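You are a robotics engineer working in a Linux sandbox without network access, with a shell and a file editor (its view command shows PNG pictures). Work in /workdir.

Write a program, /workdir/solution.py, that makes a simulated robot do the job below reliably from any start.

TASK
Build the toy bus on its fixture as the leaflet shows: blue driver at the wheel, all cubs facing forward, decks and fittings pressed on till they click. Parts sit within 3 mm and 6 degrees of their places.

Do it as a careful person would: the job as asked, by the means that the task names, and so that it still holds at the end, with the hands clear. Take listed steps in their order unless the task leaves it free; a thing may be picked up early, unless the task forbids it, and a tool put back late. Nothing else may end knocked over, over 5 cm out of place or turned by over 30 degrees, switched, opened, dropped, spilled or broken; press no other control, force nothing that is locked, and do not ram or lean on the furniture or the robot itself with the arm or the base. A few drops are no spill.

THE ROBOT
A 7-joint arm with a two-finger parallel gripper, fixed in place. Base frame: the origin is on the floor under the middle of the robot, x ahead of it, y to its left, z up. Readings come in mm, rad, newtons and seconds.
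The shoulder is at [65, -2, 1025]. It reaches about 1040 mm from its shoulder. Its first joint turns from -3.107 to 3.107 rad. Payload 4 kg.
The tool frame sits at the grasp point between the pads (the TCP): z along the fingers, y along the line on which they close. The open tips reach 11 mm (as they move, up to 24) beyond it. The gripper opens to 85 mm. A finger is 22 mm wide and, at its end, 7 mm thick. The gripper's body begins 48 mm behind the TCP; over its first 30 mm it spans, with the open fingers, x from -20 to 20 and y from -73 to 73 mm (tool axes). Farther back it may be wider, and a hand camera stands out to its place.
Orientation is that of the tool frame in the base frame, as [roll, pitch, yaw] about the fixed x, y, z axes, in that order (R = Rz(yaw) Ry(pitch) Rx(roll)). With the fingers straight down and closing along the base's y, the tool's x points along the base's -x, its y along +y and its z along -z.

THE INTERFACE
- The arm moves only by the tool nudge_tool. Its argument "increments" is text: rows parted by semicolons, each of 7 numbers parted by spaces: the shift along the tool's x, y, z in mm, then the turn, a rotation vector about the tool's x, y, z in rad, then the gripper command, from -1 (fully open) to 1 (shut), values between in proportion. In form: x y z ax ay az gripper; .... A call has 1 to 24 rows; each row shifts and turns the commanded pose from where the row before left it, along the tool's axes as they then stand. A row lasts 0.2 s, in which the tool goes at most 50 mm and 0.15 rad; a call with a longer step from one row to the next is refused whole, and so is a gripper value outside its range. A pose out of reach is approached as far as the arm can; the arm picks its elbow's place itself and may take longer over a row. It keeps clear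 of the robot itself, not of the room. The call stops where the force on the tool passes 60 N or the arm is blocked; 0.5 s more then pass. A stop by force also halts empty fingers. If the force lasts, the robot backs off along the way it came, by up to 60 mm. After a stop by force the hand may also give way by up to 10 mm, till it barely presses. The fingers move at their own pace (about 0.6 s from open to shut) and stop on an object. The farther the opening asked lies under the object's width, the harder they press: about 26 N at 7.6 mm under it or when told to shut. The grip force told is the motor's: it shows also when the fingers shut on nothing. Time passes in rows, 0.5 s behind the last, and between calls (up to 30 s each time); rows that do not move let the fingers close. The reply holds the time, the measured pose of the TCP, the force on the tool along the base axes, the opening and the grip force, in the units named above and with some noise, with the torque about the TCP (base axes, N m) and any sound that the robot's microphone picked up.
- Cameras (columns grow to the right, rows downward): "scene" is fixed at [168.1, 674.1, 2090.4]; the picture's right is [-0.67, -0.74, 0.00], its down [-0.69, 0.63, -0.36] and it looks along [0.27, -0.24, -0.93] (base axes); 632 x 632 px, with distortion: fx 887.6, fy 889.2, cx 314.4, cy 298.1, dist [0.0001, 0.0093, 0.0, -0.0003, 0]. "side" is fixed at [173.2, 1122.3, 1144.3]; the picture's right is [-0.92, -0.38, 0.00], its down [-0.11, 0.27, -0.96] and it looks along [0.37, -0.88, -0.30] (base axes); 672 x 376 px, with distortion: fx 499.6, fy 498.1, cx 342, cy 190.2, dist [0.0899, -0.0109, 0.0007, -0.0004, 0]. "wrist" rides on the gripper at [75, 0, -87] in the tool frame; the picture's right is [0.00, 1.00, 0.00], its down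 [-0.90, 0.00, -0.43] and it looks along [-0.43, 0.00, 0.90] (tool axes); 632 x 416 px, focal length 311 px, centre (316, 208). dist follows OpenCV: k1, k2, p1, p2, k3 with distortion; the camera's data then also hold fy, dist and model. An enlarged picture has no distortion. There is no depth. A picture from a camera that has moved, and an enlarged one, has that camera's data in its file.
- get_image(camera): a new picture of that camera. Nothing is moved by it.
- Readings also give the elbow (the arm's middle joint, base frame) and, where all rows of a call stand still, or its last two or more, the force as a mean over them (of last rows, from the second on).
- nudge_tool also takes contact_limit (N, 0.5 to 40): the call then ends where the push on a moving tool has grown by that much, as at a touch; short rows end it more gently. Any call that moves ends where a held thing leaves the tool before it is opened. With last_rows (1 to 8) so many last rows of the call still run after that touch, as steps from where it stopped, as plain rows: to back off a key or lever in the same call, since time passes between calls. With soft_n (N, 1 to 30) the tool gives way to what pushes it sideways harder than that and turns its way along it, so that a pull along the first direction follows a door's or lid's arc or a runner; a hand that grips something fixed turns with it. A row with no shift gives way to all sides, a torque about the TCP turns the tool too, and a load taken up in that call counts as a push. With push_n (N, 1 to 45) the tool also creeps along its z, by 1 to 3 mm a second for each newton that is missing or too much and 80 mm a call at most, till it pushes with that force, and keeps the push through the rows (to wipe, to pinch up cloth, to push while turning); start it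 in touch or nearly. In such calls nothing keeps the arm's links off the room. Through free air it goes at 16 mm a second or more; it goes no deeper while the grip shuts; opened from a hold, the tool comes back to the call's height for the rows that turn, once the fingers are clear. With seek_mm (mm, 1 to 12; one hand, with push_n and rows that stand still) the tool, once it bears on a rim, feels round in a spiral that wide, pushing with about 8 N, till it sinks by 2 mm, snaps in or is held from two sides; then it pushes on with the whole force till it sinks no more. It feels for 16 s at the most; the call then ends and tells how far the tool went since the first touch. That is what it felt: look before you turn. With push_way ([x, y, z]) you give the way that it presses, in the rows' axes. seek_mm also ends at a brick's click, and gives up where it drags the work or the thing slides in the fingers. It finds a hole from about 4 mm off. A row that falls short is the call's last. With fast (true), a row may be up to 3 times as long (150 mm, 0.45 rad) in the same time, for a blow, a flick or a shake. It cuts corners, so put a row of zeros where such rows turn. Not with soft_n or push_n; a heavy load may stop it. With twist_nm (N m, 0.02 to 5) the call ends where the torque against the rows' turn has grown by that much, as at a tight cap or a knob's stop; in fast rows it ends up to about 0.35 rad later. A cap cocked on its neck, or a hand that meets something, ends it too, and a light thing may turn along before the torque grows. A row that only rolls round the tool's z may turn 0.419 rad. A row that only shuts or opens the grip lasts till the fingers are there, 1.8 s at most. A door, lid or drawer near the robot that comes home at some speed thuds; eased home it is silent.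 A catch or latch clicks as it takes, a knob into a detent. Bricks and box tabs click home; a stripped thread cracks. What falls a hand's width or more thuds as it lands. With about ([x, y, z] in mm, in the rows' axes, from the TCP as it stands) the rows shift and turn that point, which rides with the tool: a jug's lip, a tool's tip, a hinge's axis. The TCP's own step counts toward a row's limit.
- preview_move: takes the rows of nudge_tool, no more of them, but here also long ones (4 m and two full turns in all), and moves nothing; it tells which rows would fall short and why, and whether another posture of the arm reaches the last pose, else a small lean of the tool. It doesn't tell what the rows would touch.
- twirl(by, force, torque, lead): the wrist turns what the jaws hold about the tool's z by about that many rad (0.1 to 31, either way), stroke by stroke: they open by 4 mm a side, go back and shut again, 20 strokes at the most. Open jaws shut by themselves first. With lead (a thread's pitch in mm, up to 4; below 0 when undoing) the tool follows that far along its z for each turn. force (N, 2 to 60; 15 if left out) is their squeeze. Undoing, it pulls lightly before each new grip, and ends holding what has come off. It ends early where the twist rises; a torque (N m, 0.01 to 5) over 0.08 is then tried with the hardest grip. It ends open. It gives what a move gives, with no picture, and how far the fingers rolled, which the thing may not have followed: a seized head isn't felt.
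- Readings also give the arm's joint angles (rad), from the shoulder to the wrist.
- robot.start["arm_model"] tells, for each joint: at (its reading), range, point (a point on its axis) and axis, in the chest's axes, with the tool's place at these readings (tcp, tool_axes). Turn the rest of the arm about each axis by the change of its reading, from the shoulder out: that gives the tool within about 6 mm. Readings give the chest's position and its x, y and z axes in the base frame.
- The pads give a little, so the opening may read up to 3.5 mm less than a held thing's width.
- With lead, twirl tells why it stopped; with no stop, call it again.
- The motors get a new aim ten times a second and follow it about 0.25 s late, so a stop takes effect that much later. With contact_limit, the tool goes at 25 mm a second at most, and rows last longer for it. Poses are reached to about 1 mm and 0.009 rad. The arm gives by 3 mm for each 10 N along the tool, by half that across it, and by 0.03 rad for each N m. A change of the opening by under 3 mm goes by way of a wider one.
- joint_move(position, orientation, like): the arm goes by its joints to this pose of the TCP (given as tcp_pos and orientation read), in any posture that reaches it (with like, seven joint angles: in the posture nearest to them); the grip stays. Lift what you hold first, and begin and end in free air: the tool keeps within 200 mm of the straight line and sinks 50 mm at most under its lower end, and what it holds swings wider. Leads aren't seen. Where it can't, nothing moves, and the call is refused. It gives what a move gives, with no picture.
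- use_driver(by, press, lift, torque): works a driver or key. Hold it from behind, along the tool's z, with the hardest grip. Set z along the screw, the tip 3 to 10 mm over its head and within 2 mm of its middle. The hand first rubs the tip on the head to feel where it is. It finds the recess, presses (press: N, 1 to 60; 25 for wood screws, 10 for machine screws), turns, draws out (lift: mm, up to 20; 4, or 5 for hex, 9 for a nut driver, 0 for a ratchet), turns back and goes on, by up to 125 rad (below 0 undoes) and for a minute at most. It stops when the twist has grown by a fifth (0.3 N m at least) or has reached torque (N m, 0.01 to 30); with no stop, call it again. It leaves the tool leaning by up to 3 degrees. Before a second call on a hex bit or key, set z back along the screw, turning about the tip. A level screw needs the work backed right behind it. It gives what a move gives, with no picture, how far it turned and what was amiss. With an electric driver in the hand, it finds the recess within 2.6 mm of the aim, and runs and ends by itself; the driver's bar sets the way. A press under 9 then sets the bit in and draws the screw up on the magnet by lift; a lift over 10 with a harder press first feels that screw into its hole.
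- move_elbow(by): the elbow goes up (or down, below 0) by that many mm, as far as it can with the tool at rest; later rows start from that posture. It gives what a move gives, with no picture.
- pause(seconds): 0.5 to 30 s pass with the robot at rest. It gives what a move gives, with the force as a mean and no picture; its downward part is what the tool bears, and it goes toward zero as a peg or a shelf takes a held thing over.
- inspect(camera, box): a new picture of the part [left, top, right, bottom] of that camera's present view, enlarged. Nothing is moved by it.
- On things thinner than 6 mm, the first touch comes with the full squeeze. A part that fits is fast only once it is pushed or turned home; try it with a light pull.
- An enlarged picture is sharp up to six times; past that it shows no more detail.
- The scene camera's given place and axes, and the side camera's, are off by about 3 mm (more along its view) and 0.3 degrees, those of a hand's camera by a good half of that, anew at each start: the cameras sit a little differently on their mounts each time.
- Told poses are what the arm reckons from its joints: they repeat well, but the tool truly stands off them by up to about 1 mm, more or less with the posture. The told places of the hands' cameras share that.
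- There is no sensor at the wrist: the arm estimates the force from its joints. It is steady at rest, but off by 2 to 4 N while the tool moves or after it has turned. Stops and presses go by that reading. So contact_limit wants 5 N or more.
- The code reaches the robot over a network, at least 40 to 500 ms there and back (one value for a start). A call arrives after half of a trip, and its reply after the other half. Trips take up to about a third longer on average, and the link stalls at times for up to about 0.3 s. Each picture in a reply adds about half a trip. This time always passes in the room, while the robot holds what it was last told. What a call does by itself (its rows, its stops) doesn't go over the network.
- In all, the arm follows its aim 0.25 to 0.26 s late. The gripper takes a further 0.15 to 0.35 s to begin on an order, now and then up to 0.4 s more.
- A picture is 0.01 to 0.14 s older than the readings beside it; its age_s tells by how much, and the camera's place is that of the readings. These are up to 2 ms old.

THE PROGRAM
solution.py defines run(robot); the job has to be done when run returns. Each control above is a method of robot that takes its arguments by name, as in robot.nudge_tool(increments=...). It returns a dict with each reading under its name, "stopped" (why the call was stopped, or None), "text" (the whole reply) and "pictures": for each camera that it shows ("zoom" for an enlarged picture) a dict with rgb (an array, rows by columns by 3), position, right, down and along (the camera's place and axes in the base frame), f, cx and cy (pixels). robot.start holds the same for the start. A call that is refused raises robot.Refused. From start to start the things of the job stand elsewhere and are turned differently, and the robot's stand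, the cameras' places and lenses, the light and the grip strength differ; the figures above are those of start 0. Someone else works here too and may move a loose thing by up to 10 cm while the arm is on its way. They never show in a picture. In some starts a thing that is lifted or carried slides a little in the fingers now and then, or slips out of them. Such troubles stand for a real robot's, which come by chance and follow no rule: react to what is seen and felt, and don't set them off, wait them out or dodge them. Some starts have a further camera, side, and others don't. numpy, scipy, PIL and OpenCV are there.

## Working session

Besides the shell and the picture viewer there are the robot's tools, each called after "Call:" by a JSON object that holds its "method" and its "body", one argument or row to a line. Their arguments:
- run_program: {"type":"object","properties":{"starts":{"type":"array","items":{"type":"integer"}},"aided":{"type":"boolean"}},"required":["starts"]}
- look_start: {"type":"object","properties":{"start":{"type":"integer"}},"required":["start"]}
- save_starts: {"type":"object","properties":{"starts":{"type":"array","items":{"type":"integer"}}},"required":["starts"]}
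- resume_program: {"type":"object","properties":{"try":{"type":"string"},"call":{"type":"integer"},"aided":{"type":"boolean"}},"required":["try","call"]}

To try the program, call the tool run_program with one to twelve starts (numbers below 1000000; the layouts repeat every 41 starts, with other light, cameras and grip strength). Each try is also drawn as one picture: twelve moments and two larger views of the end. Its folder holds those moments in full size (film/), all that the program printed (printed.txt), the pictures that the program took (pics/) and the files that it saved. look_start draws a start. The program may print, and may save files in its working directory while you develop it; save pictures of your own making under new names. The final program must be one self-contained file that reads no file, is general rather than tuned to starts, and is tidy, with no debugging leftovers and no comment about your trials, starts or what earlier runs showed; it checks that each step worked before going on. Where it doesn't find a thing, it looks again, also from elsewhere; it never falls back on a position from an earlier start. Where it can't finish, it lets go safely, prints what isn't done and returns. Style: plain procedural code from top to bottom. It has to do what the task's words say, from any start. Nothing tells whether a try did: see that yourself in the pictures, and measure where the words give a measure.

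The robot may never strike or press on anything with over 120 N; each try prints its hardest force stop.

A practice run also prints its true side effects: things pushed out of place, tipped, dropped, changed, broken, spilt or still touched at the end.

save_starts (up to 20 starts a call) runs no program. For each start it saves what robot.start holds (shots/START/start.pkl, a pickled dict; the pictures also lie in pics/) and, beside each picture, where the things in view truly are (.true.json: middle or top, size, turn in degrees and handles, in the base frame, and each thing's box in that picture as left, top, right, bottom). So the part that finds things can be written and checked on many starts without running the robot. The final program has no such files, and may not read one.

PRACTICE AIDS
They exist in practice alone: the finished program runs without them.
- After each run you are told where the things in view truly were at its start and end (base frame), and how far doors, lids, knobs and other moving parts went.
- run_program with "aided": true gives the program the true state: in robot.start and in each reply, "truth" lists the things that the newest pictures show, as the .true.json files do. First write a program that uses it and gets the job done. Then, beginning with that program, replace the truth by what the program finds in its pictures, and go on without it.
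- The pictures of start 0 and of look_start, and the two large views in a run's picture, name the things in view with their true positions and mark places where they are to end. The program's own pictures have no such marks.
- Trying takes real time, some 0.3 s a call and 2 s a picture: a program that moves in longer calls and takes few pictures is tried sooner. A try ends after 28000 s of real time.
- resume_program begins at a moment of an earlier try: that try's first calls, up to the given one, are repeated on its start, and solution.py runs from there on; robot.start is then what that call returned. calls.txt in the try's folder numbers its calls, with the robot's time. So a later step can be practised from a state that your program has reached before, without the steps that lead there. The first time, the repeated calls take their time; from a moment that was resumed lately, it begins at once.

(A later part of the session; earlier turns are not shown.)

```bash
cd /workdir && cat src/00_head.py src/10_geom.py src/20_shapes.py
```

```text
"""Builds the toy bus on its fixture, in the order of the leaflet.

Every part is known by its shape. The scene camera finds the parts, the hand camera measures them by
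fitting their edges, and each is gripped, checked in the fingers, set in, pressed home and checked again.
Lengths are in mm and angles in degrees; a pose is a 4 x 4 matrix in the base frame.
"""
import itertools
import re

import cv2
import numpy as np
from scipy.ndimage import binary_fill_holes, distance_transform_edt, median_filter
from scipy.spatial import ConvexHull
from scipy.spatial.transform import Rotation


# ---------------------------------------------------------------- geometry

def unit(v):
    v = np.asarray(v, float)
    return v / np.maximum(np.linalg.norm(v, axis=-1, keepdims=True), 1e-12)


def wrap(angle, period=360.0):
    return (angle + period / 2) % period - period / 2


def level(angle):
    """The level unit vector with this heading in degrees."""
    return np.array([np.cos(np.radians(angle)), np.sin(np.radians(angle)), 0.0])


def pose(place=(0, 0, 0), yaw=0.0, turn=None):
    T = np.eye(4)
    T[:3, :3] = Rotation.from_euler("z", yaw, degrees=True).as_matrix() if turn is None else turn
    T[:3, 3] = place
    return T


def apply(T, points):
    return np.asarray(points, float) @ T[:3, :3].T + T[:3, 3]


def inverse(T):
    return pose(-T[:3, :3].T @ T[:3, 3], turn=T[:3, :3].T)


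def twist(step):
    """The pose for a shift (mm) and a rotation vector (degrees)."""
    return pose(step[:3], turn=Rotation.from_rotvec(step[3:], degrees=True).as_matrix())


def untwist(T):
    return np.r_[T[:3, 3], Rotation.from_matrix(T[:3, :3]).as_rotvec(degrees=True)]


def yaw_of(T):
    return np.degrees(np.arctan2(T[1, 0], T[0, 0]))


def lean_of(T):
    return np.degrees(np.arccos(np.clip(T[2, 2], -1, 1)))


def circle(radius, x=0.0, y=0.0, n=24):
    a = 2 * np.pi * np.arange(n) / n
    return np.c_[x + radius * np.cos(a), y + radius * np.sin(a)]


def oblong(x0, x1, y0, y1):
    return np.array([[x0, y0], [x1, y0], [x1, y1], [x0, y1]], float)


def at_height(outline, z):
    return np.c_[outline, np.full(len(outline), float(z))]


def prism(outline, z0, z1):
    return np.vstack([at_height(outline, z0), at_height(outline, z1)])


def box(x0, x1, y0, y1, z0, z1):
    return prism(oblong(x0, x1, y0, y1), z0, z1)


def lathe(profile, x=0.0, y=0.0, n=24):
    """Points of a turned solid; the profile lists (radius, height)."""
    return np.vstack([at_height(circle(r, x, y, n), z) for r, z in profile])


def ball(middle, radii, n=16):
    a = np.linspace(-1.45, 1.45, n // 2 + 1)
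    return lathe(zip(np.cos(a), np.sin(a)), n=n) * radii + middle


def skin(faces, pitch):
    """Points about a pitch apart all over these triangles."""
    points = []
    for a, b, c in faces:
        n = int(max(np.linalg.norm(b - a), np.linalg.norm(c - a), np.linalg.norm(c - b)) / pitch) + 1
        i, j = np.triu_indices(n + 1)
        points.append(a + np.outer(i / n, b - a) + np.outer(1 - j / n, c - a))
    points = np.vstack(points)
    return points[np.unique(np.round(points / pitch), axis=0, return_index=True)[1]]


def build(solids, marks=(), period=360):
    """A shape from convex solids (paint, points) and closed lines drawn on them (points, outward normal).

    The period is the turn after which it looks the same, 0 for a round thing.
    """
    corners, edges, sides, planes, paints, faces = [], [], [], [], [], []
    count = 0
    for paint, points in solids:
        hull = ConvexHull(points)
        normals = hull.equations[:, :3]
        for i, (face, neighbours) in enumerate(zip(hull.simplices, hull.neighbors)):
            for k, j in enumerate(neighbours):
                if j > i and normals[i] @ normals[j] < 0.9999:
                    edges.append(np.delete(face, k) + count)
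                    sides.append([normals[i], normals[j]])
        planes.append(np.unique(hull.equations.round(5), axis=0))
        paints.append(paint)
        faces += list(points[hull.simplices])
        corners.append(points)
        count += len(points)
    sharp = [a @ b < 0.6 for a, b in sides]
    for points, normal in marks:
        n = len(points)
        edges += [[count + i, count + (i + 1) % n] for i in range(n)]
        sides += [[unit(normal)] * 2] * n
        sharp += [True] * n
        corners.append(points)
        count += n
    corners = np.vstack(corners)
    low, high = corners.min(0), corners.max(0)
    radius = np.linalg.norm(high - low) / 2
    return dict(corners=corners, edges=np.array(edges), sides=np.array(sides), sharp=np.array(sharp),
                planes=planes, paints=np.array(paints), solids=[points for _, points in solids],
                middle=(low + high) / 2, radius=radius, period=period, skin=skin(faces, max(1.5, radius / 40)))


def first_hits(shape, eye, points, margin=0.0):
    """Where the rays from the eye through the points enter the shape (1 is at the point), and which solid."""
    rays = (points - eye).astype(np.float32)
    nearest, solid = np.full(len(points), np.inf), np.full(len(points), -1)
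    for k, planes in enumerate(shape["planes"]):
        rate = rays @ planes[:, :3].T.astype(np.float32)
        rate[np.abs(rate) < 1e-6] = 1e-6
        t = -(planes[:, :3] @ eye + planes[:, 3] + margin).astype(np.float32) / rate
        enter = np.where(rate < 0, t, 0).max(1)
        hit = (enter < np.where(rate > 0, t, np.inf).min(1)) & (enter < nearest)
        nearest[hit], solid[hit] = enter[hit], k
    return nearest, solid


def hidden(points, eye, things):
    """Which points lie behind any of the things, given as (shape, pose)."""
    behind = np.zeros(len(points), bool)
    for shape, T in things:
        back = inverse(T)
        behind |= first_hits(shape, apply(back, eye), apply(back, points), 0.12)[0] < 1
    return behind


def edge_samples(shape, eye, count):
    """Corner pairs and fractions of points spread evenly over the edges that face the eye, and their pitch."""
    a, b = shape["corners"][shape["edges"].T]
    sight = unit(eye - a)
    facing = np.einsum("ijk,ik->ij", shape["sides"], sight)
    shown = ((facing[:, 0] > 0) != (facing[:, 1] > 0)) | (shape["sharp"] & (facing.min(1) > 0.12))
    length = np.linalg.norm(np.cross(b - a, sight), axis=1) * shown
    total = np.cumsum(length)
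    along = (np.arange(count) + 0.5) * total[-1] / count
    which = np.searchsorted(total, along)
    return shape["edges"][which], 1 - (total[which] - along) / length[which], total[-1] / count


# ---------------------------------------------------------------- the things (x forward, z up from the foot)

UP = (0, 0, 1)


def nosed(half_length, half_width, corner):
    x, y = half_length, half_width
    return np.array([[-x, -y], [x - corner, -y], [x, corner - y], [x, y - corner], [x - corner, y], [-x, y]])


def peg(x, y, radius, z0, z1):
    return lathe([(radius, z0), (radius, z1 - 1), (radius - 1, z1)], x, y, 12)


def flat(outline, z):
    return at_height(outline, z), UP


def facing_front(outline, x):
    return np.c_[np.full(len(outline), float(x)), outline], (1, 0, 0)


def on_both_sides(outline, y):
    return [(np.insert(outline, 1, side * y, axis=1), (0, side, 0)) for side in (-1, 1)]


def fixture_shape():
    solids = [("grey", box(-111.7, 111.7, -51.8, 51.8, 0, 6)), ("grey", box(-87.5, 87.5, -21.8, 21.8, 6, 15.7))]
    walls = [(-85.6, 0, 180, 26.2), (85.6, 0, 0, 14.1)]
    for side in (-1, 1):
        walls += [(-80.3, side * 26.6, side * 90, 5), (79.5, side * 20.5, side * 45, 8.3)]
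        solids += [("grey", box(side * 111.7, side * 134.2, -12, 12, 0, 5.8)),
                   ("grey", lathe([(5.1, 5.8), (5.1, 6.7)], side * 124.4, 0, 16))]
    for x, y, yaw, half in walls:
        section = [(0, 6), (3.8, 6), (3.8, 20.9), (1.3, 20.9), (0, 19.1)]
        solids.append(("black", apply(pose((x, y, 0), yaw), [[a, b, z] for a, z in section for b in (-half, half)])))
    arrow = np.array([[15.8, -45.6], [27.2, -41.1], [15.8, -36.6]])
    return build(solids, [flat(oblong(-30, 30, -48.1, -34.1), 6), flat(arrow, 6)])


def stand_shape():
    solids = [("grey", box(-62, 62, -42, 42, 0, 3))]
    for s in (-1, 1):
        solids += [("grey", box(s * 62, s * 84.2, -12, 12, 0, 3)), ("grey", lathe([(5, 3), (5, 6)], s * 74.2, 0, 16))]
        solids += [("grey", box(s * 31 + t * 12, s * 31 + t * 16, -42, 42, 3, 6.4)) for t in (-1, 1)]
    return build(solids, period=180)


def leaflet_shape():
    lean = pose(turn=Rotation.from_euler("y", -60, degrees=True).as_matrix())
    return build([("white", apply(lean, box(0, 303, -210, 210, 0, 2)))])


def chassis_shape():
    solids = [("blue", prism(nosed(85, 26, 12), 0.4, 8)), ("blue", peg(71, 0, 2.9, 8, 19)),
              ("blue", peg(-74, 0, 2.9, 8, 19))]
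    prong = [(2.45, 8), (5.8, 8), (5.8, 21), (4.3, 21), (2.45, 18.3)]
    for s in (-1, 1):
        solids += [("blue", box(s * 20.5, s * 23, -12.5, 12.5, 8, 11.9)),
                   ("blue", box(-20.5, 20.5, s * 12.5, s * 15, 8, 11.9))]
        for t in (-1, 1):
            solids.append(("blue", box(s * 52 - 2.45, s * 52 + 2.45, t * 17, t * 22, 8, 12.8)))
            solids += [("blue", np.array([[s * 52 + u * a, t * y, z] for a, z in prong for y in (17, 22)]))
                       for u in (-1, 1)]
    return build(solids)


def wheel_set_shape():
    def on_axle(profile, n):
        return lathe(profile, n=n)[:, [0, 2, 1]] + [0, 0, 20]

    solids = [("white", on_axle([(6, -15.1), (6, 15.1)], 16)), ("grey", on_axle([(2, -28.2), (2, 28.2)], 10))]
    marks = []
    for s in (-1, 1):
        solids.append(("black", on_axle([(18.3, s * 28.2), (19.9, s * 29.8), (19.9, s * 36.2), (18.3, s * 37.9)], 32)))
        marks += [(on_axle([(12.45, s * 28.2)], 24), (0, -s, 0)), (on_axle([(12.45, s * 37.9)], 24), (0, s, 0))]
    return build(solids, marks, 180)


def lower_deck_shape():
    solids = [("red", prism(nosed(85, 26, 12), 0.3, 30)), ("red", peg(41, 0, 2.4, 30, 37.2))]
    for side in (-1, 1):
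        solids += [("red", peg(x, side * 19, 2.9, 30, 38.2)) for x in (-76, 44)]
        solids.append(("red", peg(67, side * 11, 2.4, 30, 37.2)))
    return build(solids, [flat(circle(12.4, x, 0, 32), 30) for x in (-52, -17, 18)])


def upper_deck_shape():
    outline = np.vstack([circle(5.4, x, y, 16) for x in (-63.7, 63.7) for y in (-20.7, 20.7)])
    marks = [flat(circle(12.1, x, 0, 32), 16) for x in (-39, -6, 27)]
    marks += [flat(circle(3.4, x, y, 16), 16) for x in (-60, 60) for y in (-19, 19)]
    marks += [flat(oblong(42.3, 52.3, -14.2, 14.2), 16), *on_both_sides(oblong(-60, 60, 5.2, 9), 26.1)]
    return build([("yellow", prism(outline, 0.4, 16))], marks)


def bonnet_shape():
    grille = [facing_front(oblong(-10, 10, z - 1.15, z + 1.15), 14) for z in (4.1, 7.95, 11.8)]
    return build([("yellow", prism(nosed(14, 23.9, 10.7), 0.3, 14.8)), ("yellow", peg(1.4, 0, 2.45, 14.8, 22.2))],
                 grille)


def petals(heading, spread, z, radius, thickness):
    return [("purple", ball(level(heading + 72 * k) * spread + [0, 0, z], (radius, radius, thickness), 10))
            for k in range(5)]


def steering_wheel_shape():
    ring = [(7.9, 12.8), (8.7, 13), (9.3, 13.6), (9.5, 14.4), (9.4, 14.95), (9.1, 15.2)]
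    spokes = [(apply(pose(yaw=yaw), at_height(oblong(1, 5.8, y, y), 15.2)[:2]), UP) for yaw in (0, 120, 240) for y in (-1, 1)]
    return build([("grey", lathe([(6, 0), (6, 1.2), (4.8, 3.9)])), ("grey", lathe([(4.8, 3), (4.8, 11.3)])),
                  ("grey", lathe(ring, n=30))], spokes, 120)


def pillar_shape():
    return build([("white", lathe([(6.9, 0), (6.9, 9), (5.55, 10.7)])), ("white", lathe([(5.55, 10), (5.55, 42)])),
                  ("white", lathe([(5.55, 41), (6.6, 41.8), (6.6, 42.1)])),
                  ("white", lathe([(3, 42), (3, 49), (2, 50.1)], n=16))], period=0)


def cub_shape():
    a = np.linspace(0, np.pi / 2, 5)
    middle, radii = np.array([0, 0, 28.7]), np.array([10.4, 12.4, 11.3])
    solids = [("shirt", lathe([(9.5, 0.3), (10.5, 1.3), *zip(4.4 + 6.1 * np.cos(a), 14.8 + 6.1 * np.sin(a))])),
              ("cream", ball(middle, radii, 20)), ("cream", ball((9.2, 0, 26.1), (2.7, 4.45, 3.2), 10)),
              *petals(180, 3.75, 39.9, 3, 2.55)]
    marks = [facing_front(circle(1.35, 0, z, 8), 10.5) for z in (9, 13.5)]
    marks.append(facing_front(circle(1, n=8) * [1.2, 0.7] + [0, 27.3], 11.8))
    for side in (-1, 1):
        solids.append(("cream", ball((0, side * 9.5, 34.8), (2, 3.4, 3.4), 12)))
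        eye = circle(1, n=8) * [0.7, 0.85] + [side * 4.85, 31.7]
        eye = np.c_[10.55 * np.sqrt(1 - (((eye - middle[1:]) / radii[1:]) ** 2).sum(1)), eye]
        marks.append((eye, (eye.mean(0) - middle) / radii ** 2))
    return build(solids, marks)


SHAPES = {
    "fixture": fixture_shape(),
    "stand": stand_shape(),
    "leaflet": leaflet_shape(),
    "chassis": chassis_shape(),
    "ballast": build([("grey", box(-19.9, 19.9, -11.8, 11.8, 0.2, 13))], period=180),
    "wheel set": wheel_set_shape(),
    "lower deck": lower_deck_shape(),
    "steering wheel": steering_wheel_shape(),
    "cub": cub_shape(),
    "bonnet": bonnet_shape(),
    "flower": build([("purple", lathe([(6.05, 0.2), (6.05, 10.6)])), *petals(90, 5.3, 12, 4.05, 3.45)], period=72),
    "pillar": pillar_shape(),
    "upper deck": upper_deck_shape(),
    "windscreen": build([("grey", box(-4, 4, -13, 13, 0.2, 11)), ("cyan", box(-1.85, 1.85, -16.6, 16.6, 11.7, 30.5))],
                        period=180),
}
```

```bash
cd /workdir && cat src/30_fit.py src/35_find.py
```

```text
# ---------------------------------------------------------------- fitting shapes to pictures

def project(view, points):
    p = apply(inverse(view["pose"]), points)
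    return p[..., :2] / np.maximum(p[..., 2:], 1e-3) * view["f"] + view["centre"]


def on_level(view, pixels, z):
    """Where the rays through these pixels meet the height z."""
    flat = (np.asarray(pixels, float) - view["centre"]) / view["f"]
    rays = np.concatenate([flat, np.ones_like(flat[..., :1])], -1) @ view["pose"][:3, :3].T
    eye = view["pose"][:3, 3]
    return eye + rays * (z - eye[2]) / rays[..., 2:]


def inside(view, pixels, border=2):
    rows, columns = view["rgb"].shape[:2]
    return ((pixels >= border) & (pixels <= [columns - 1 - border, rows - 1 - border])).all(-1)


def sample(image, pixels):
    pixels = np.ascontiguousarray(pixels, np.float32)
    return cv2.remap(image, pixels, None, cv2.INTER_LINEAR, borderMode=cv2.BORDER_REPLICATE)


def slopes(view):
    """The picture's gradients of brightness and of two colour differences, and the level of their noise."""
    if "slopes" not in view:
        log = np.log(cv2.GaussianBlur(view["rgb"].astype(np.float32), (0, 0), 1.1) + 25)
        mixed = log @ np.array([[1 / 3, 1, 0.5], [1 / 3, -1, 0.5], [1 / 3, 0, -1]], np.float32)
        gx, gy = cv2.Scharr(mixed, -1, 1, 0) / 32, cv2.Scharr(mixed, -1, 0, 1) / 32
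        view["slopes"] = gx, gy, 0.004 + 2 * np.median(np.linalg.norm(gx[::3, ::3], axis=2))
    return view["slopes"]


def edge_peaks(view, pixels, normals, reach):
    """Offsets (pixels along the normals) and strengths (0 to 1) of the picture's edges near these points."""
    gx, gy, noise = slopes(view)
    steps = np.arange(-reach - 1, reach + 2)
    line = pixels[:, None] + steps[:, None] * normals[:, None]
    nx, ny = normals[:, None, :1], normals[:, None, 1:]
    sx, sy = sample(gx, line), sample(gy, line)
    across = np.linalg.norm(sx * nx + sy * ny, axis=2)
    lengthwise = np.linalg.norm(sy * nx - sx * ny, axis=2)
    left, mid, right = across[:, :-2], across[:, 1:-1], across[:, 2:]
    clean = np.maximum(mid - 1.5 * lengthwise[:, 1:-1], 0)
    strength = clean ** 2 / (clean ** 2 + noise ** 2) * clean ** 0.15 / 0.05 ** 0.15
    strength *= (mid >= left) & (mid > right) & inside(view, line[:, 1:-1])
    shift = 0.5 * (left - right) / np.minimum(left - 2 * mid + right, -1e-9)
    return steps[1:-1] + np.clip(shift, -0.5, 0.5), np.minimum(strength, 1.0)


def trace(shape, T, view, others=(), count=400):
    """The shape's visible edge points: base frame places, pixels, normals in the picture, and their pitch."""
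    eye = view["pose"][:3, 3]
    pairs, part, pitch = edge_samples(shape, apply(inverse(T), eye), count)
    a, b = apply(T, shape["corners"][pairs.T])
    points = a + (b - a) * part[:, None]
    pixels = project(view, points)
    normals = unit(project(view, points + 0.1 * unit(b - a)) - pixels) @ np.array([[0, 1], [-1, 0]])
    keep = inside(view, pixels, 4)
    if "seen" in view:
        keep[keep] = view["seen"][tuple(pixels[keep].astype(int).T[::-1])]
    keep[keep] = ~hidden(points[keep], eye, [(shape, T), *others, *view["blockers"]])
    return points[keep], pixels[keep], normals[keep], pitch


def sensitivity(view, points, normals, frame):
    """Pixels that edge points move along their normals for each mm and degree that they move in the frame."""
    base, local = project(view, points), apply(inverse(frame), points)
    moved = [project(view, apply(frame @ twist(step), local)) for step in np.eye(6) * 0.01]
    return np.stack([((m - base) * normals).sum(1) / 0.01 for m in moved], 1)


def pixels_per_mm(view, point):
    return view["f"] / np.linalg.norm(point - view["pose"][:3, 3])


def pivot(shape, T, axes):
    return pose(apply(T, shape["middle"]), turn=axes)


def search(shape, T, views, span, others=(), axes=np.eye(3)):
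    """The pose within the span (six half ranges, mm and degrees along the axes) that covers most edges."""
    span, frame = np.array(span, float), pivot(shape, T, axes)
    traced = []
    for view in views:
        points, pixels, normals, _ = trace(shape, T, view, others, 260)
        if len(points) > 10:
            traced.append((view, pixels, normals, sensitivity(view, points, normals, frame),
                           pixels_per_mm(view, frame[:3, 3])))
    if not traced:
        return T
    effect = np.max([np.percentile(np.abs(J), 85, axis=0) / scale for *_, J, scale in traced], 0) * span
    pitch = 0.3
    while np.prod(2 * np.ceil(effect / pitch) + 1) > 25000:
        pitch *= 1.1
    ranges = [np.linspace(-s, s, 2 * int(np.ceil(e / pitch)) + 1) for s, e in zip(span, effect)]
    steps = np.stack(np.meshgrid(*ranges), -1).reshape(-1, 6).astype(np.float32)
    score = np.zeros(len(steps))
    for view, pixels, normals, J, scale in traced:
        reach = int((np.abs(J) @ span).max()) + 2
        _, strength = edge_peaks(view, pixels, normals, reach)
        width = max(1.0, 0.7 * pitch * scale)
        near = strength.copy()
        for k in range(1, min(int(2.5 * width) + 1, reach)):
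            fade = np.exp(-0.5 * (k / width) ** 2)
            near[:, k:] = np.maximum(near[:, k:], fade * strength[:, :-k])
            near[:, :-k] = np.maximum(near[:, :-k], fade * strength[:, k:])
        index = (steps @ J.T.astype(np.float32) + (reach + 0.5)).astype(np.int32)
        index += np.arange(len(J), dtype=np.int32) * near.shape[1]
        score += near.astype(np.float32).ravel()[index].sum(1)
    score *= 1 - 0.03 * (steps ** 2 / np.maximum(span, 1e-6) ** 2).mean(1)
    return frame @ twist(steps[score.argmax()].astype(float)) @ inverse(frame) @ T


def match(view, pixels, normals, width):
    """For each point, the offset of the best edge within about the width, and how well it agrees (0 to 1)."""
    offsets, strength = edge_peaks(view, pixels, normals, int(3 * width) + 1)
    weight = strength * np.exp(-0.5 * (offsets / width) ** 2)
    rows, best = np.arange(len(pixels)), weight.argmax(1)
    return offsets[rows, best], weight[rows, best]


def refine(shape, T, views, slack, others=(), axes=np.eye(3), widths=(0.8, 0.5, 0.35, 0.25, 0.2, 0.2)):
    """The pose pulled onto the nearest edges, and its agreement. Slack is the doubt in each freedom."""
    slack, total, agreement = np.maximum(slack, 1e-4), np.zeros(6), 0.0
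    for width in widths:
        frame = pivot(shape, T, axes)
        normal, target, weights = np.diag(1 / slack ** 2), -total / slack ** 2, []
        for view in views:
            points, pixels, normals, _ = trace(shape, T, view, others)
            if len(points) < 10:
                continue
            scale = pixels_per_mm(view, frame[:3, 3])
            offset, weight = match(view, pixels, normals, max(width * scale, 1.0))
            J = sensitivity(view, points, normals, frame) / scale
            normal = normal + 2 * J.T @ (J * weight[:, None])
            target = target + 2 * J.T @ (weight * offset / scale)
            weights.append(weight)
        if not weights:
            return T, 0.0
        step = np.linalg.solve(normal, target)
        total += step
        T = frame @ twist(step) @ inverse(frame) @ T
        agreement = np.concatenate(weights).mean()
    return T, agreement


def evidence(shape, T, views, others=(), width=0.3):
    """The length of edges that the views bear out, less a fifth of all that should show."""
    total = 0.0
    for view in views:
        _, pixels, normals, pitch = trace(shape, T, view, others)
        if len(pixels):
            total += pitch * (match(view, pixels, normals, max(width * pixels_per_mm(view, T[:3, 3]), 1.0))[1] - 0.2).sum()
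    return total


# ---------------------------------------------------------------- finding things on the table

HUES = {"red": (340, 372, 0.35), "orange": (8, 32, 0.5), "yellow": (32, 62, 0.3), "green": (95, 170, 0.3),
        "cyan": (170, 208, 0.15), "blue": (200, 245, 0.35), "purple": (255, 305, 0.22)}
SHIRTS = ("blue", "green", "orange")

# What there is to find, in the order of the search: how many, and what gives each away.
STOCK = {"leaflet": (1, "print"), "chassis": (1, "blue"), "lower deck": (1, "red"), "upper deck": (1, "yellow"),
         "wheel set": (2, "dark"), "fixture": (1, "bulk"), "stand": (1, "bulk"), "bonnet": (1, "yellow"),
         "cub": (6, "purple"), "flower": (1, "purple"), "windscreen": (1, "cyan"), "steering wheel": (1, "dark"),
         "pillar": (4, "edges"), "ballast": (1, "edges")}
FURNITURE = ("leaflet", "stand", "fixture")


def pixel_grid(columns, rows):
    return np.stack(np.meshgrid(columns, rows), -1)


def stitch(tiles, whole, zoom=3):
    """One sharp view from enlarged pictures of a fixed camera, each shaded like the whole picture."""
    size = tuple(zoom * n for n in whole["rgb"].shape[1::-1])
    view = dict(whole, f=whole["f"] * zoom, centre=(whole["centre"] + 0.5) * zoom - 0.5, rgb=cv2.resize(whole["rgb"], size))
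    for tile in tiles:
        shape = tile["rgb"].shape[1::-1]
        grid = pixel_grid(*[(np.arange(40) + 0.5) * n / 40 - 0.5 for n in shape])
        there = sample(cv2.blur(whole["rgb"], (3, 3)), (grid - tile["centre"]) * whole["f"] / tile["f"] + whole["centre"])
        gain = median_filter((there + 1.0) / (sample(cv2.blur(tile["rgb"], (9, 9)), grid) + 1.0), (9, 9, 1))
        rgb = np.clip(tile["rgb"] * cv2.resize(cv2.blur(gain, (5, 5)), shape), 0, 255).astype(np.uint8)
        ratio = view["f"] / tile["f"]
        cv2.warpAffine(rgb, np.c_[np.eye(2) * ratio, view["centre"] - ratio * tile["centre"]], size, view["rgb"],
                       cv2.INTER_LINEAR, cv2.BORDER_TRANSPARENT)
    return view


def paint_maps(rgb, table):
    """For each paint, where the picture shows it, judged against the colour of the table."""
    hue, strength, light = cv2.split(cv2.cvtColor((rgb / table).astype(np.float32), cv2.COLOR_RGB2HSV))
    maps = {name: ((hue - low) % 360 < high - low) & (strength > least) & (light > 0.25)
            for name, (low, high, least) in HUES.items()}
    maps.update(black=(light < 0.8) & (strength < 0.4), white=(light > 1.1) & (strength < 0.25),
                grey=strength < 0.25, shirt=np.any([maps[name] for name in SHIRTS], 0),
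                cream=(light > 0.9) & (strength > 0.06) & (strength < 0.4) & (hue > 10) & (hue < 70))
    return maps


def table_colour(view, point):
    if "bare" not in view:
        return np.full(3, np.median(view["rgb"][::8, ::8]))
    return sample(view["bare"]["rgb"], project(view["bare"], point)[None, None])[0, 0]


def from_above(view, middle, radius, scale):
    """The view as if its camera looked straight down, cut to a square round the middle; scale is pixels a mm."""
    eye, size = view["pose"][:3, 3], 2 * int(radius * scale) + 1
    top = dict(pose=pose(eye, turn=np.diag([1.0, -1, -1])), f=scale * (eye[2] - middle[2]), centre=np.zeros(2),
               blockers=view["blockers"], table=table_colour(view, middle))
    top["centre"] = size // 2 - project(top, middle)
    fine = max(1, round(pixels_per_mm(view, middle) / scale))
    grid = pixel_grid(*[(np.arange(size * fine) + 0.5) / fine - 0.5] * 2)
    pixels = project(view, on_level(top, grid, middle[2]))
    top["rgb"] = cv2.resize(sample(view["rgb"], pixels), (size, size), interpolation=cv2.INTER_AREA)
    top["seen"] = inside(view, pixels[::fine, ::fine])
    return top


def paint_samples(shape, T, view, others=()):
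    """Pixels spread over the shape, by the paint that should show there."""
    eye, corners = view["pose"][:3, 3], project(view, apply(T, shape["corners"]))
    pixels = pixel_grid(*np.linspace(corners.min(0), corners.max(0), 20).T).reshape(-1, 2)
    pixels = pixels[inside(view, pixels)]
    points, back = on_level(view, pixels, T[2, 3] - 100), inverse(T)
    depth, solid = first_hits(shape, apply(back, eye), apply(back, points), 0.3)
    keep = solid >= 0
    keep[keep] = ~hidden(eye + (points[keep] - eye) * depth[keep, None], eye, [*others, *view["blockers"]])
    paints = shape["paints"][solid]
    found = {name: pixels[keep & (paints == name)] for name in set(shape["paints"])}
    return {name: there for name, there in found.items() if len(there) >= max(2, 0.07 * keep.sum())}


def paint_share(maps, pixels):
    return maps[tuple(np.round(pixels).astype(int).T[::-1])].mean()


def sweep(shape, turns, view, seed, reach, others=()):
    """The likeliest few poses, each in one of the turns, resting at the seed's height and within reach of it."""
    scale = min(2.4, 40 / shape["radius"])
    top = from_above(view, seed, reach + 1.6 * shape["radius"] + 10 / scale, scale)
    gx, gy, noise = slopes(top)
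    maps = {name: cv2.blur(there * top["seen"].astype(np.float32), (3, 3)) for name, there in paint_maps(top["rgb"], top["table"]).items()}
    for k in range(8):
        x, y, _ = level(22.5 * k).astype(np.float32)
        clean = np.maximum(np.linalg.norm(gx * x + gy * y, axis=2) - 1.5 * np.linalg.norm(gy * x - gx * y, axis=2), 0)
        maps[k] = clean / (clean + noise) * top["seen"]
    n, everywhere = int(reach * scale), np.ones_like(top["seen"])

    def gather(keys, pixels):
        total = np.zeros((2 * n + 1, 2 * n + 1), np.float32)
        for key, (x, y) in zip(keys, np.round(pixels).astype(int)):
            total += maps[key][y - n:y + n + 1, x - n:x + n + 1]
        return total / max(len(pixels), 1)

    best = []
    for turn in turns:
        T = pose(seed - turn @ shape["middle"], turn=turn)
        T[2, 3] = seed[2] - (shape["corners"] @ turn[2]).min() - 0.2
        _, pixels, normals, _ = trace(shape, T, dict(top, seen=everywhere), others, 140)
        keep = inside(top, pixels, n + 1)
        edges = gather(np.round(np.degrees(np.arctan2(*normals[keep].T[::-1])) / 22.5).astype(int) % 8, pixels[keep])
        paints = [gather([name] * len(there), there[inside(top, there, n + 1)])
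                  for name, there in paint_samples(shape, T, top, others).items()]
        score = edges * (0.3 + sum(paints) / max(len(paints), 1))
        y, x = np.unravel_index(score.argmax(), score.shape)
        shrink = 1 - shape["middle"][2] / (view["pose"][2, 3] - seed[2])
        best.append((score.max(), pose(np.array([x - n, n - y, 0]) * shrink / scale) @ T))
    likely = []
    for _, T in sorted(best, key=lambda pair: -pair[0]):
        if len(likely) < 3 and all(np.trace(T[:3, :3].T @ other[:3, :3]) < 2.9 for other in likely):
            likely.append(T)
    return likely


def turned(shape, T, yaw):
    """The pose turned about the upright line through the shape's middle."""
    middle = apply(T, shape["middle"])
    return pose(middle, yaw) @ pose(-middle) @ T


def turns_of(shape, rest):
    period = max(shape["period"], 1) if abs(rest[2, 2]) > 0.99 else 360
    return [pose(yaw=yaw)[:3, :3] @ rest for yaw in np.arange(0, period, 6 if shape["radius"] > 50 else 15)]


def resting_turns(shape):
    """The turns in which the shape may lie after a fall: on its head and on each side."""
    hull, turns = ConvexHull(shape["corners"] - shape["skin"].mean(0)).equations, []
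    for way in [(0, 0, 1), (1, 0, 0), (-1, 0, 0), (0, 1, 0), (0, -1, 0)][:5 if shape["period"] == 360 else 4]:
        face = hull[np.argmax(hull[:, :3] @ way / -hull[:, 3]), :3]
        axis = np.cross(face, [0, 0, -1]) + [1e-9, 0, 0]
        turns.append(Rotation.from_rotvec(unit(axis) * np.arccos(np.clip(-face[2], -1, 1))).as_matrix())
    return turns


def judge(shape, T, view, others=()):
    """The pose pulled onto the picture's edges, and how well edges and paints bear it out (0 to 1)."""
    scale = min(pixels_per_mm(view, T[:3, 3]), 300 / shape["radius"])
    top = from_above(view, apply(T, shape["middle"]), 1.2 * shape["radius"] + 12, scale)
    doubt = max(1.5, shape["radius"] / 25)
    T = search(shape, T, [top], (doubt, doubt, 0, 0, 0, 4 if shape["period"] else 0), others)
    T, agreement = refine(shape, T, [top], (5, 5, 0, 0, 0, 8), others, widths=np.geomspace(0.8, 0.4, 4) * max(1, doubt / 4))
    maps = paint_maps(top["rgb"], top["table"])
    shares = [paint_share(maps[name], there) for name, there in paint_samples(shape, T, top, others).items()]
    return T, agreement * (0.3 + 0.7 * np.mean(shares or [0]))


def shirt_votes(T, view, others=()):
    """How much of a cub's shirt shows each of the shirt colours."""
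    there = paint_samples(SHAPES["cub"], T, view, others).get("shirt", np.zeros((0, 2)))
    maps = paint_maps(sample(view["rgb"], there[None]), table_colour(view, T[:3, 3])) if len(there) else {}
    return {name: maps[name].sum() / (len(there) + 10) if maps else 0.0 for name in SHIRTS}


def table_top(top):
    """The bare table's pixels in a view from above (the largest plain area), and those that it surrounds."""
    gx, gy, noise = slopes(top)
    rough = np.sqrt((gx ** 2 + gy ** 2).sum(2)) > 2 * noise
    plain = top["seen"] & (distance_transform_edt(~rough) > 3)
    _, labels, stats, _ = cv2.connectedComponentsWithStats(plain.astype(np.uint8), connectivity=4)
    plain = labels == 1 + stats[1:, cv2.CC_STAT_AREA].argmax()
    closed = distance_transform_edt(distance_transform_edt(~np.pad(plain, 40)) < 32)[40:-40, 40:-40] > 31
    return plain, binary_fill_holes(closed | plain) & top["seen"]


def spread(image, sigma):
    """A wide blur, done on a smaller copy."""
    step = max(1.0, sigma / 3)
    small = cv2.resize(image.astype(np.float32), None, fx=1 / step, fy=1 / step, interpolation=cv2.INTER_AREA)
    return cv2.resize(cv2.GaussianBlur(small, (0, 0), sigma / step), image.shape[1::-1])


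def blot(mask, view, thing):
    """Clears the pixels of the mask that the thing accounts for."""
    shape, T = SHAPES[thing["kind"]], thing["T"]
    rim = int((5 + shape["radius"] ** 2 / 8000) * pixels_per_mm(view, T[:3, 3]))
    for solid in shape["solids"]:
        outline = cv2.convexHull(np.round(project(view, apply(T, solid))).astype(np.int32))
        cv2.polylines(cv2.fillConvexPoly(mask, outline, 0), [outline], True, 0, rim)


def as_blockers(things):
    return [(SHAPES[thing["kind"]], thing["T"]) for thing in things]


def skin_of(thing):
    return apply(thing["T"], SHAPES[thing["kind"]]["skin"])


def clashes(thing, things):
    """Whether the thing would stand partly inside any of the things."""
    points = skin_of(thing)[::3]
    for shape, T in as_blockers(things):
        local = apply(inverse(T), points)
        local = local[np.linalg.norm(local - shape["middle"], axis=1) < shape["radius"]]
        if sum(((local @ planes[:, :3].T + planes[:, 3]).max(1) < -0.7).sum() for planes in shape["planes"]) > 0.02 * len(points):
            return True
    return False


def best_near(kind, view, seed, things, rest=np.eye(3)):
    """The best fitting thing of this kind near the seed that rests in this way, with its score."""
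    shape = SHAPES[kind]
    turns = turns_of(shape, rest)
    near = as_blockers(thing for thing in things if np.linalg.norm(thing["T"][:3, 3] - seed) < 200)
    if kind == "leaflet":
        turns = [turn for turn in turns if turn[:, 0] @ unit(seed * [1, 1, 0]) > 0.5]
        for reach in (200, 120):
            seed = np.r_[apply(sweep(shape, turns, view, seed, reach)[0], shape["middle"])[:2], seed[2]]
    guesses = sweep(shape, turns, view, seed, min(0.8 * shape["radius"] + 6, 80), near if kind == "stand" else ())
    judged = sorted((judge(shape, T, view, near) for T in guesses), key=lambda pair: -pair[1])
    if shape["period"] == 360 and kind != "leaflet":
        judged.append(judge(shape, turned(shape, judged[0][0], 180), view, near))
    found = [dict(kind=kind, T=T, score=score) for T, score in judged]
    return max((thing for thing in found if not clashes(thing, things)), key=lambda thing: thing["score"],
               default=dict(score=0))


def lacking(things):
    counts = {kind: count - sum(thing["kind"] == kind for thing in things) for kind, (count, _) in STOCK.items()}
    return {kind: count for kind, count in counts.items() if count > 0}


def find_things(view, middle, radius, things, fallen=False, mistaken=()):
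    """Adds to the things those of the stock that are lacking and show in the view, near this middle of the table."""
    top = from_above(view, middle, radius, 0.8)
    plain, table = table_top(top)
    bare = spread(top["rgb"] * plain[..., None], 50) + 0.01 * np.median(top["rgb"][plain], 0)
    view["bare"] = dict(top, rgb=(bare / (spread(plain, 50)[..., None] + 0.01)).astype(np.float32))
    signs = paint_maps(top["rgb"], view["bare"]["rgb"])
    gx, gy, noise = slopes(top)
    edges = np.sqrt((gx ** 2 + gy ** 2).sum(2)) > 4 * noise
    signs.update(edges=edges, bulk=~plain, dark=signs["black"] & edges,
                 print=edges * spread(signs["white"], 8) * (top["seen"] & ~table & (distance_transform_edt(~table) < 200)))
    free = table.astype(np.float32)
    for thing in things:
        blot(free, top, thing)
    for kind, count in lacking(things).items():
        shape, untried, doubtful = SHAPES[kind], np.ones_like(free), []
        for _ in range(count + (2 if shape["radius"] > 40 else 10)):
            shown = signs[STOCK[kind][1]] * (1 if kind == "leaflet" else free)
            density = (spread(shown, 0.35 * shape["radius"]) - spread(shown, 1.2 * shape["radius"])) * untried
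            y, x = np.unravel_index(density.argmax(), density.shape)
            if density[y, x] < 0.01 or kind not in lacking(things):
                break
            cv2.circle(untried, (int(x), int(y)), int(0.55 * shape["radius"]), 0, -1)
            seed = on_level(top, (x, y), middle[2] + shape["middle"][2])
            seed[2] = middle[2] + (3 if kind == "wheel set" and not fallen else 0)
            thing = best_near(kind, view, seed, things)
            if fallen and thing["score"] < 0.45:
                thing = max([thing] + [best_near(kind, view, seed, things, rest) for rest in resting_turns(shape)],
                            key=lambda thing: thing["score"])
            if thing["score"] > 0.6:
                things.append(thing)
                blot(free, top, thing)
            elif thing["score"] > 0.3:
                doubtful.append(thing)
                cv2.circle(untried, np.int32(project(top, apply(thing["T"], shape["middle"]))), int(shape["radius"]), 0, -1)
        for thing in sorted(doubtful, key=lambda thing: -thing["score"]):
            if kind in lacking(things) and not clashes(thing, things + [one for one in mistaken if one["kind"] == kind]):
                things.append(thing)
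                blot(free, top, thing)
    return top, table
```

```bash
cd /workdir && cat src/40_arm.py src/45_look.py
```

```text
# ---------------------------------------------------------------- the arm

CAMERA = pose((75, 0, -87), turn=np.array([[0, 1, 0], [-0.9023, 0, -0.431], [-0.431, 0, 0.9023]]).T)
REACH = (262, 712)
STATE = {}


class Setback(Exception):
    """A step didn't go as planned."""


def aim(place, heading, lean=(0, 0, 0)):
    """The tool pointing down with its x (the camera's side) along the heading, leant by a rotation vector."""
    turn = Rotation.from_rotvec(lean, degrees=True) * Rotation.from_euler("xz", [180, heading], degrees=True)
    return pose(place, turn=turn.as_matrix())


def raised(T, rise):
    return pose((0, 0, rise)) @ T


def bearing(v):
    return np.degrees(np.arctan2(v[1], v[0]))


def wrist_of(T):
    """The wrist's place as seen from the shoulder."""
    return T[:3, 3] - STATE["hand length"] * T[:3, 2] - STATE["shoulder"]


def polar(T):
    """A tool pose as the wrist's distance and bearing, the TCP's height, the roll, and the lean aside and inward."""
    wrist = wrist_of(T)
    axis = np.cross([0, 0, -1], T[:3, 2])
    lean = unit(axis) * np.degrees(np.arctan2(np.linalg.norm(axis), -T[2, 2]))
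    heading = yaw_of(Rotation.from_rotvec(-lean, degrees=True).as_matrix() @ T[:3, :3])
    return np.array([np.hypot(*wrist[:2]), bearing(wrist), T[2, 3], wrap(heading - bearing(wrist)),
                     *apply(pose(yaw=-bearing(wrist)), lean)[:2]])


def from_polar(p):
    distance, azimuth, height, roll, *lean = p
    T = aim((0, 0, 0), azimuth + roll, apply(pose(yaw=azimuth), [*lean, 0]))
    T[:3, 3] = STATE["shoulder"] + level(azimuth) * distance + STATE["hand length"] * T[:3, 2]
    T[2, 3] = height
    return T


def in_reach(T):
    _, azimuth, _, roll, aside, _ = polar(T)
    return REACH[0] < np.linalg.norm(wrist_of(T)) < REACH[1] and abs(roll) + abs(aside) < 160 and abs(azimuth) < 120


def way_through(goals, stride):
    """Poses from the first goal through the others, on arcs round the robot and at most a row apart."""
    way = [goals[0]]
    for goal in goals[1:]:
        start, end = polar(way[-1]), polar(goal)
        rough = [from_polar(p) for p in np.linspace(start, end, 5)]
        steps = np.array([untwist(inverse(a) @ b) for a, b in zip(rough, rough[1:])])
        rows = 4 * np.max(np.linalg.norm(steps.reshape(4, 2, 3), axis=2) / [stride, 7.5])
        way += [from_polar(p) for p in np.linspace(start, end, int(np.ceil(rows - 0.01)) + 1)[1:]]
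    return way


def note(reply):
    STATE["tool"] = pose(reply["tcp_pos"], turn=Rotation.from_euler("xyz", reply["orientation"]).as_matrix())
    STATE["width"], STATE["squeeze"] = reply["gripper_width"], reply["gripper_force"]
    STATE["clicks"] += len(re.findall("snap|click", str(reply.get("heard"))))
    if STATE["held"]:
        STATE["held"]["T"] = STATE["tool"] @ STATE["hold"]
    return reply


def send(steps, **options):
    """Runs rows of six numbers (mm and degrees in the tool's axes) with the present grip order."""
    for first in range(0, len(steps), 24):
        rows, aimed = [], STATE["aimed"]
        for step in steps[first:first + 24]:
            rows.append(" ".join("%.5f" % v for v in [*step[:3], *np.radians(step[3:]), STATE["grip"]]))
            aimed = aimed @ twist(step)
        reply = note(STATE["robot"].nudge_tool(increments="; ".join(rows), **options))
        # The arm doesn't tell its commanded pose: it is reckoned here and drawn toward the readings.
        off = untwist(inverse(aimed) @ STATE["tool"])
        astray = reply["stopped"] or np.abs(off).max() > 2.5
        STATE["aimed"] = aimed @ twist(off * (1.0 if astray else 0.25))
        if reply["stopped"]:
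            break
    return reply


def move(*goals, stride=42.0, **options):
    way = way_through([STATE["aimed"], *goals], stride)
    return send([untwist(inverse(a) @ b) for a, b in zip(way, way[1:])] + [np.zeros(6)], **options)


def go(*goals):
    """Moves through free air, and checks that the tool got there."""
    reply = move(*goals)
    if reply["stopped"] or np.abs(untwist(inverse(goals[-1]) @ STATE["tool"])).max() > 4:
        raise Setback("the arm didn't get there: %s" % reply["stopped"])


def set_grip(width):
    STATE["grip"] = float(np.clip(1 - width / 42.5, -1, 1))
    return send([np.zeros(6)])


# ---------------------------------------------------------------- the room that the hand needs

def tip_reach(width):
    """How far the fingertips stand beyond the TCP at this opening."""
    return np.sqrt(57.15 ** 2 - (width / 2 - 6) ** 2) - 32.9


def hand_boxes(width):
    """Ranges of x, |y| and z that hold pads, their backs, knuckles, links, palm, wrist, plug and camera."""
    w, tip = width / 2, tip_reach(width)
    return np.array([[-11, 11, w, w + 7.5, tip - 38, tip], [-8, 8, w + 7.5, w + 14, tip - 38, tip - 6.5],
                     [-14, 14, w + 3, w + 32, tip - 58, tip - 36], [-20, 20, w + 3, 73, -95, tip - 50],
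                     [-20, 20, 0, 73, -95, -48], [-42, 42, 0, 42, -330, -85], [-57, -35, 0, 17, -112, -72],
                     [35, 97, 0, 14, -112, -75]])


def distance_to(boxes, points):
    """The least distance between boxes and points, 30 at the most."""
    low, high = boxes[:, None, 0::2], boxes[:, None, 1::2]
    points = points[((points > low.min(0) - 30) & (points < high.max(0) + 30)).all(1)]
    return np.sqrt((np.maximum(low - points, points - high).clip(0) ** 2).sum(2).min(initial=900))


def clearance(tool, width, points):
    local = apply(inverse(tool), points)
    local[:, 1] = np.abs(local[:, 1])
    return distance_to(hand_boxes(width), local)


def hand_bottom(tool, width):
    boxes = hand_boxes(width)
    boxes[:, 2] = -boxes[:, 3]
    return tool[2, 3] + (boxes.reshape(-1, 3, 2) * tool[2, :3, None]).min(2).sum(1).min()


def bottom_of(kind, T):
    return apply(T, SHAPES[kind]["corners"])[:, 2].min()


def others(*these):
    return [thing for thing in STATE["things"] if not any(thing is this for this in these)]


def cloud(things):
    return np.vstack([np.zeros((0, 3))] + [skin_of(thing) for thing in things])


def passing_room(tool, points):
    """The clearance of the hand together with what it holds."""
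    room = clearance(tool, STATE["width"], points)
    if STATE["held"]:
        corners = SHAPES[STATE["held"]["kind"]]["corners"]
        bounds = np.c_[corners.min(0), corners.max(0)].reshape(1, 6)
        room = min(room, distance_to(bounds, apply(inverse(tool @ STATE["hold"]), points)))
    return room


def cruising(T, rise, radius):
    """The two poses by which the tool leaves T for a height over the table: straight up, then drawn in."""
    bottom = hand_bottom(T, STATE["width"])
    if STATE["held"]:
        bottom = min(bottom, bottom_of(STATE["held"]["kind"], T @ STATE["hold"]))
    lift, wrist, reach = max(STATE["table"] + rise - bottom, 0), wrist_of(T), REACH[1] - 2
    headroom = np.sqrt(max(reach ** 2 - wrist[:2] @ wrist[:2], 0)) - wrist[2]
    high = polar(raised(T, lift))
    high[0] = min(high[0], radius, np.sqrt(reach ** 2 - (wrist[2] + lift) ** 2))
    return [raised(T, np.clip(headroom, 0, lift)), from_polar(high)]


def travel(goal):
    """Goes to the goal by the lowest way that keeps clear of all things."""
    points = cloud(others(STATE["held"]))
    points = points[points[:, 2] > STATE["table"] + 40][::3]
    best = None
    for radius, rise in itertools.product((800, 540, 440), (65, 95, 125, 160, 200)):
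        vias = cruising(STATE["aimed"], rise, radius) + cruising(goal, rise, radius)[::-1]
        room = min(passing_room(T, points) for T in way_through(vias, 25))
        if not best or room > best[0]:
            best = room, vias
        if room > 11:
            break
    go(*best[1], goal)


# ---------------------------------------------------------------- looking

def make_view(picture, mount=np.eye(4)):
    axes = np.stack([picture["right"], picture["down"], picture["along"]], 1)
    told = pose(picture["position"], turn=Rotation.from_matrix(axes).as_matrix())
    return dict(rgb=picture["rgb"], told=told, pose=told @ mount, f=picture["f"],
                centre=np.array([picture["cx"], picture["cy"]]) - 0.5, blockers=[])


def enlarged(camera, left_top_right_bottom, mount=np.eye(4)):
    reply = STATE["robot"].inspect(camera=camera, box=[int(round(v)) for v in left_top_right_bottom])
    return make_view(reply["pictures"]["zoom"], mount)


def pads_shape(width):
    a, tip = np.linspace(0, np.pi / 2, 5), tip_reach(width)
    half = [(10.9, tip - 37.6), *zip(5.6 + 5.3 * np.cos(a), tip - 5.3 + 5.3 * np.sin(a))]
    return build([("grey", np.array([[u * x, side * (width / 2 + y), z] for x, z in half for u in (-1, 1)
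                                     for y in (0.05, 6.65)])) for side in (-1, 1)])


def hand_view(points, margin=8.0):
    """An enlarged picture of these points from the hand camera, which knows what the fingers hide."""
    whole = dict(STATE["wrist view"], pose=STATE["tool"] @ CAMERA @ STATE["mount"])
    size, pixels = np.array(whole["rgb"].shape[1::-1], float), project(whole, points)
    low, high = np.clip(pixels.min(0), 0, size), np.clip(pixels.max(0), 0, size)
    span = size * np.clip(((high - low + 2 * margin * pixels_per_mm(whole, points.mean(0))) / size).max(), 1 / 6, 1)
    corner = np.clip((low + high - span) / 2, 0, size - span)
    view = enlarged("wrist", [*corner, *(corner + span)], STATE["mount"])
    view["tool"] = view["told"] @ inverse(CAMERA)
    planes = [np.c_[np.vstack([-np.eye(3), np.eye(3)]) * [1, side, 1], np.r_[ranges[0::2], -ranges[1::2]] - 0.5]
              for ranges in hand_boxes(STATE["width"])[:5] for side in (-1, 1)]
    view["blockers"] = [(dict(planes=planes), view["tool"])]
    return view


def corners_of(thing):
    return apply(thing["T"], SHAPES[thing["kind"]]["corners"])


def middle_of(thing):
    return apply(thing["T"], SHAPES[thing["kind"]]["middle"])


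def around(thing, reach=60):
    """The other things that come within this reach of the thing."""
    return [other for other in others(thing) if np.linalg.norm(middle_of(other) - middle_of(thing))
            < reach + SHAPES[other["kind"]]["radius"] + SHAPES[thing["kind"]]["radius"]]


def viewpoints(thing, distance):
    """Free tool poses that show the thing from about this distance, each with its share of the thing in sight."""
    middle, points = middle_of(thing), cloud(others(STATE["held"]))[::3]
    azimuth, blockers = bearing(middle - STATE["shoulder"]), as_blockers(around(thing, 150))
    targets = skin_of(thing)[::len(SHAPES[thing["kind"]]["skin"]) // 60]
    found = []
    for roll in range(-135, 136, 45):
        for lean, further in itertools.product((0, -15, -28, -40, 15), (0, 40, 80)):
            T = aim(middle, azimuth + roll, level(azimuth + 90) * lean) @ pose((0, 0, -distance - further))
            if in_reach(T) and hand_bottom(T, 85) > STATE["table"] + 60 and clearance(T, 85, points) > 14:
                found.append((T, 1 - hidden(targets, apply(T, CAMERA[:3, 3]), blockers).mean()))
                break
    if not found:
        raise Setback("there is no place from which to see the " + thing["kind"])
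    return found


def two_views(thing, margin):
    """Pictures of the thing from two sides that lie well apart."""
    middle = middle_of(thing)

    def worth(pair):
        (a, seen_a), (b, seen_b) = pair
        sight_a, sight_b = (unit(apply(T, CAMERA[:3, 3]) - middle) for T in (a, b))
        detour = abs(polar(a)[3] - polar(STATE["tool"])[3]) + abs(polar(a)[3] - polar(b)[3])
        return np.linalg.norm(sight_a - sight_b) + 0.7 * min(seen_a, seen_b) - detour / 2000

    views = []
    for T, _ in max(itertools.product(viewpoints(thing, 75 + 0.3 * SHAPES[thing["kind"]]["radius"]), repeat=2), key=worth):
        travel(T)
        views.append(hand_view(corners_of(thing), margin))
    return views


def survey(azimuth):
    """A sharp view of the whole table from the scene camera, with the arm parked to one side."""
    travel(from_polar([400, azimuth, STATE["shoulder"][2] + 10, 0, 0, 0]))
    whole = make_view(STATE["robot"].get_image(camera="scene")["pictures"]["scene"], STATE["scene mount"])
    size = np.array(whole["rgb"].shape[1::-1])
    corners = [np.array(tile) * (size - 2) / 3 for tile in itertools.product(range(3), repeat=2)]
    return stitch([enlarged("scene", [*corner, *(corner + (size + 4) / 3)]) for corner in corners], whole)


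def calibrate(fixture):
    """Finds how the hand camera truly sits, the table's height and the fixture's pose; the rest follows the fixture."""
    shape, first_guess = SHAPES["fixture"], fixture["T"]
    set_grip(50)
    views = []
    for T, _ in viewpoints(fixture, 140)[::2]:
        travel(T)
        views.append(hand_view(corners_of(fixture), 16))
    pads = pads_shape(STATE["width"])
    close = dict(hand_view(apply(STATE["tool"], pads["corners"]), 6), blockers=[])
    seeming = search(pads, close["tool"], [close], (5, 5, 7, 0, 0, 0))
    seeming, _ = refine(pads, seeming, [close], (3, 3, 3, 0, 0, 0))
    mount = inverse(close["told"]) @ close["tool"] @ inverse(seeming) @ close["told"]
    for view in views:
        view["pose"] = view["told"] @ mount
    guesses = [search(shape, first_guess @ pose(yaw=yaw), views, (20, 20, 8, 0, 0, 2)) for yaw in (0, 180)]
    guesses = [search(shape, T, views, (4, 4, 4, 0, 0, 1)) for T in guesses]
    T, _ = max((refine(shape, T, views, (3, 3, 3, 0, 0, 2), widths=(1, 0.8, 0.6)) for T in guesses), key=lambda fit: fit[1])
    doubt = np.array([3, 3, 3, 0.3, 0.3, 0.3, 5, 5, 5, 0.001, 0.001, 2])
    for width in (1, 0.8, 0.6, 0.45, 0.35, 0.25, 0.2, 0.2):
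        frame = pivot(shape, T, np.eye(3))
        normal, target, agreements = np.diag(1 / doubt ** 2), np.zeros(12), []
        for model, place, view in [(shape, T, view) for view in views] + [(pads, close["tool"], close)]:
            view["pose"] = view["told"] @ mount
            points, pixels, normals, _ = trace(model, place, view, count=700)
            scale = pixels_per_mm(view, place[:3, 3])
            offset, weight = match(view, pixels, normals, max(width * scale, 1.0))
            J = np.c_[-sensitivity(view, points, normals, view["pose"]),
                      sensitivity(view, points, normals, frame) * (model is shape)] / scale
            normal += J.T @ (J * weight[:, None])
            target += J.T @ (weight * offset / scale)
            agreements.append(weight.mean())
        step = np.linalg.solve(normal, target)
        mount, T = mount @ twist(step[:6]), frame @ twist(step[6:]) @ inverse(frame) @ T
    if min(np.mean(agreements), agreements[-1]) < 0.35:
        raise Setback("the hand camera doesn't make out the fixture and the fingers")
    shift, scene = pose(T[:3, 3] - first_guess[:3, 3]), STATE["scene view"]["pose"]
    for thing in STATE["things"]:
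        thing["T"] = shift @ thing["T"]
    fixture.update(T=T, measured=True)
    STATE.update({"mount": mount, "table": T[2, 3], "scene mount": inverse(scene) @ shift @ scene})
```

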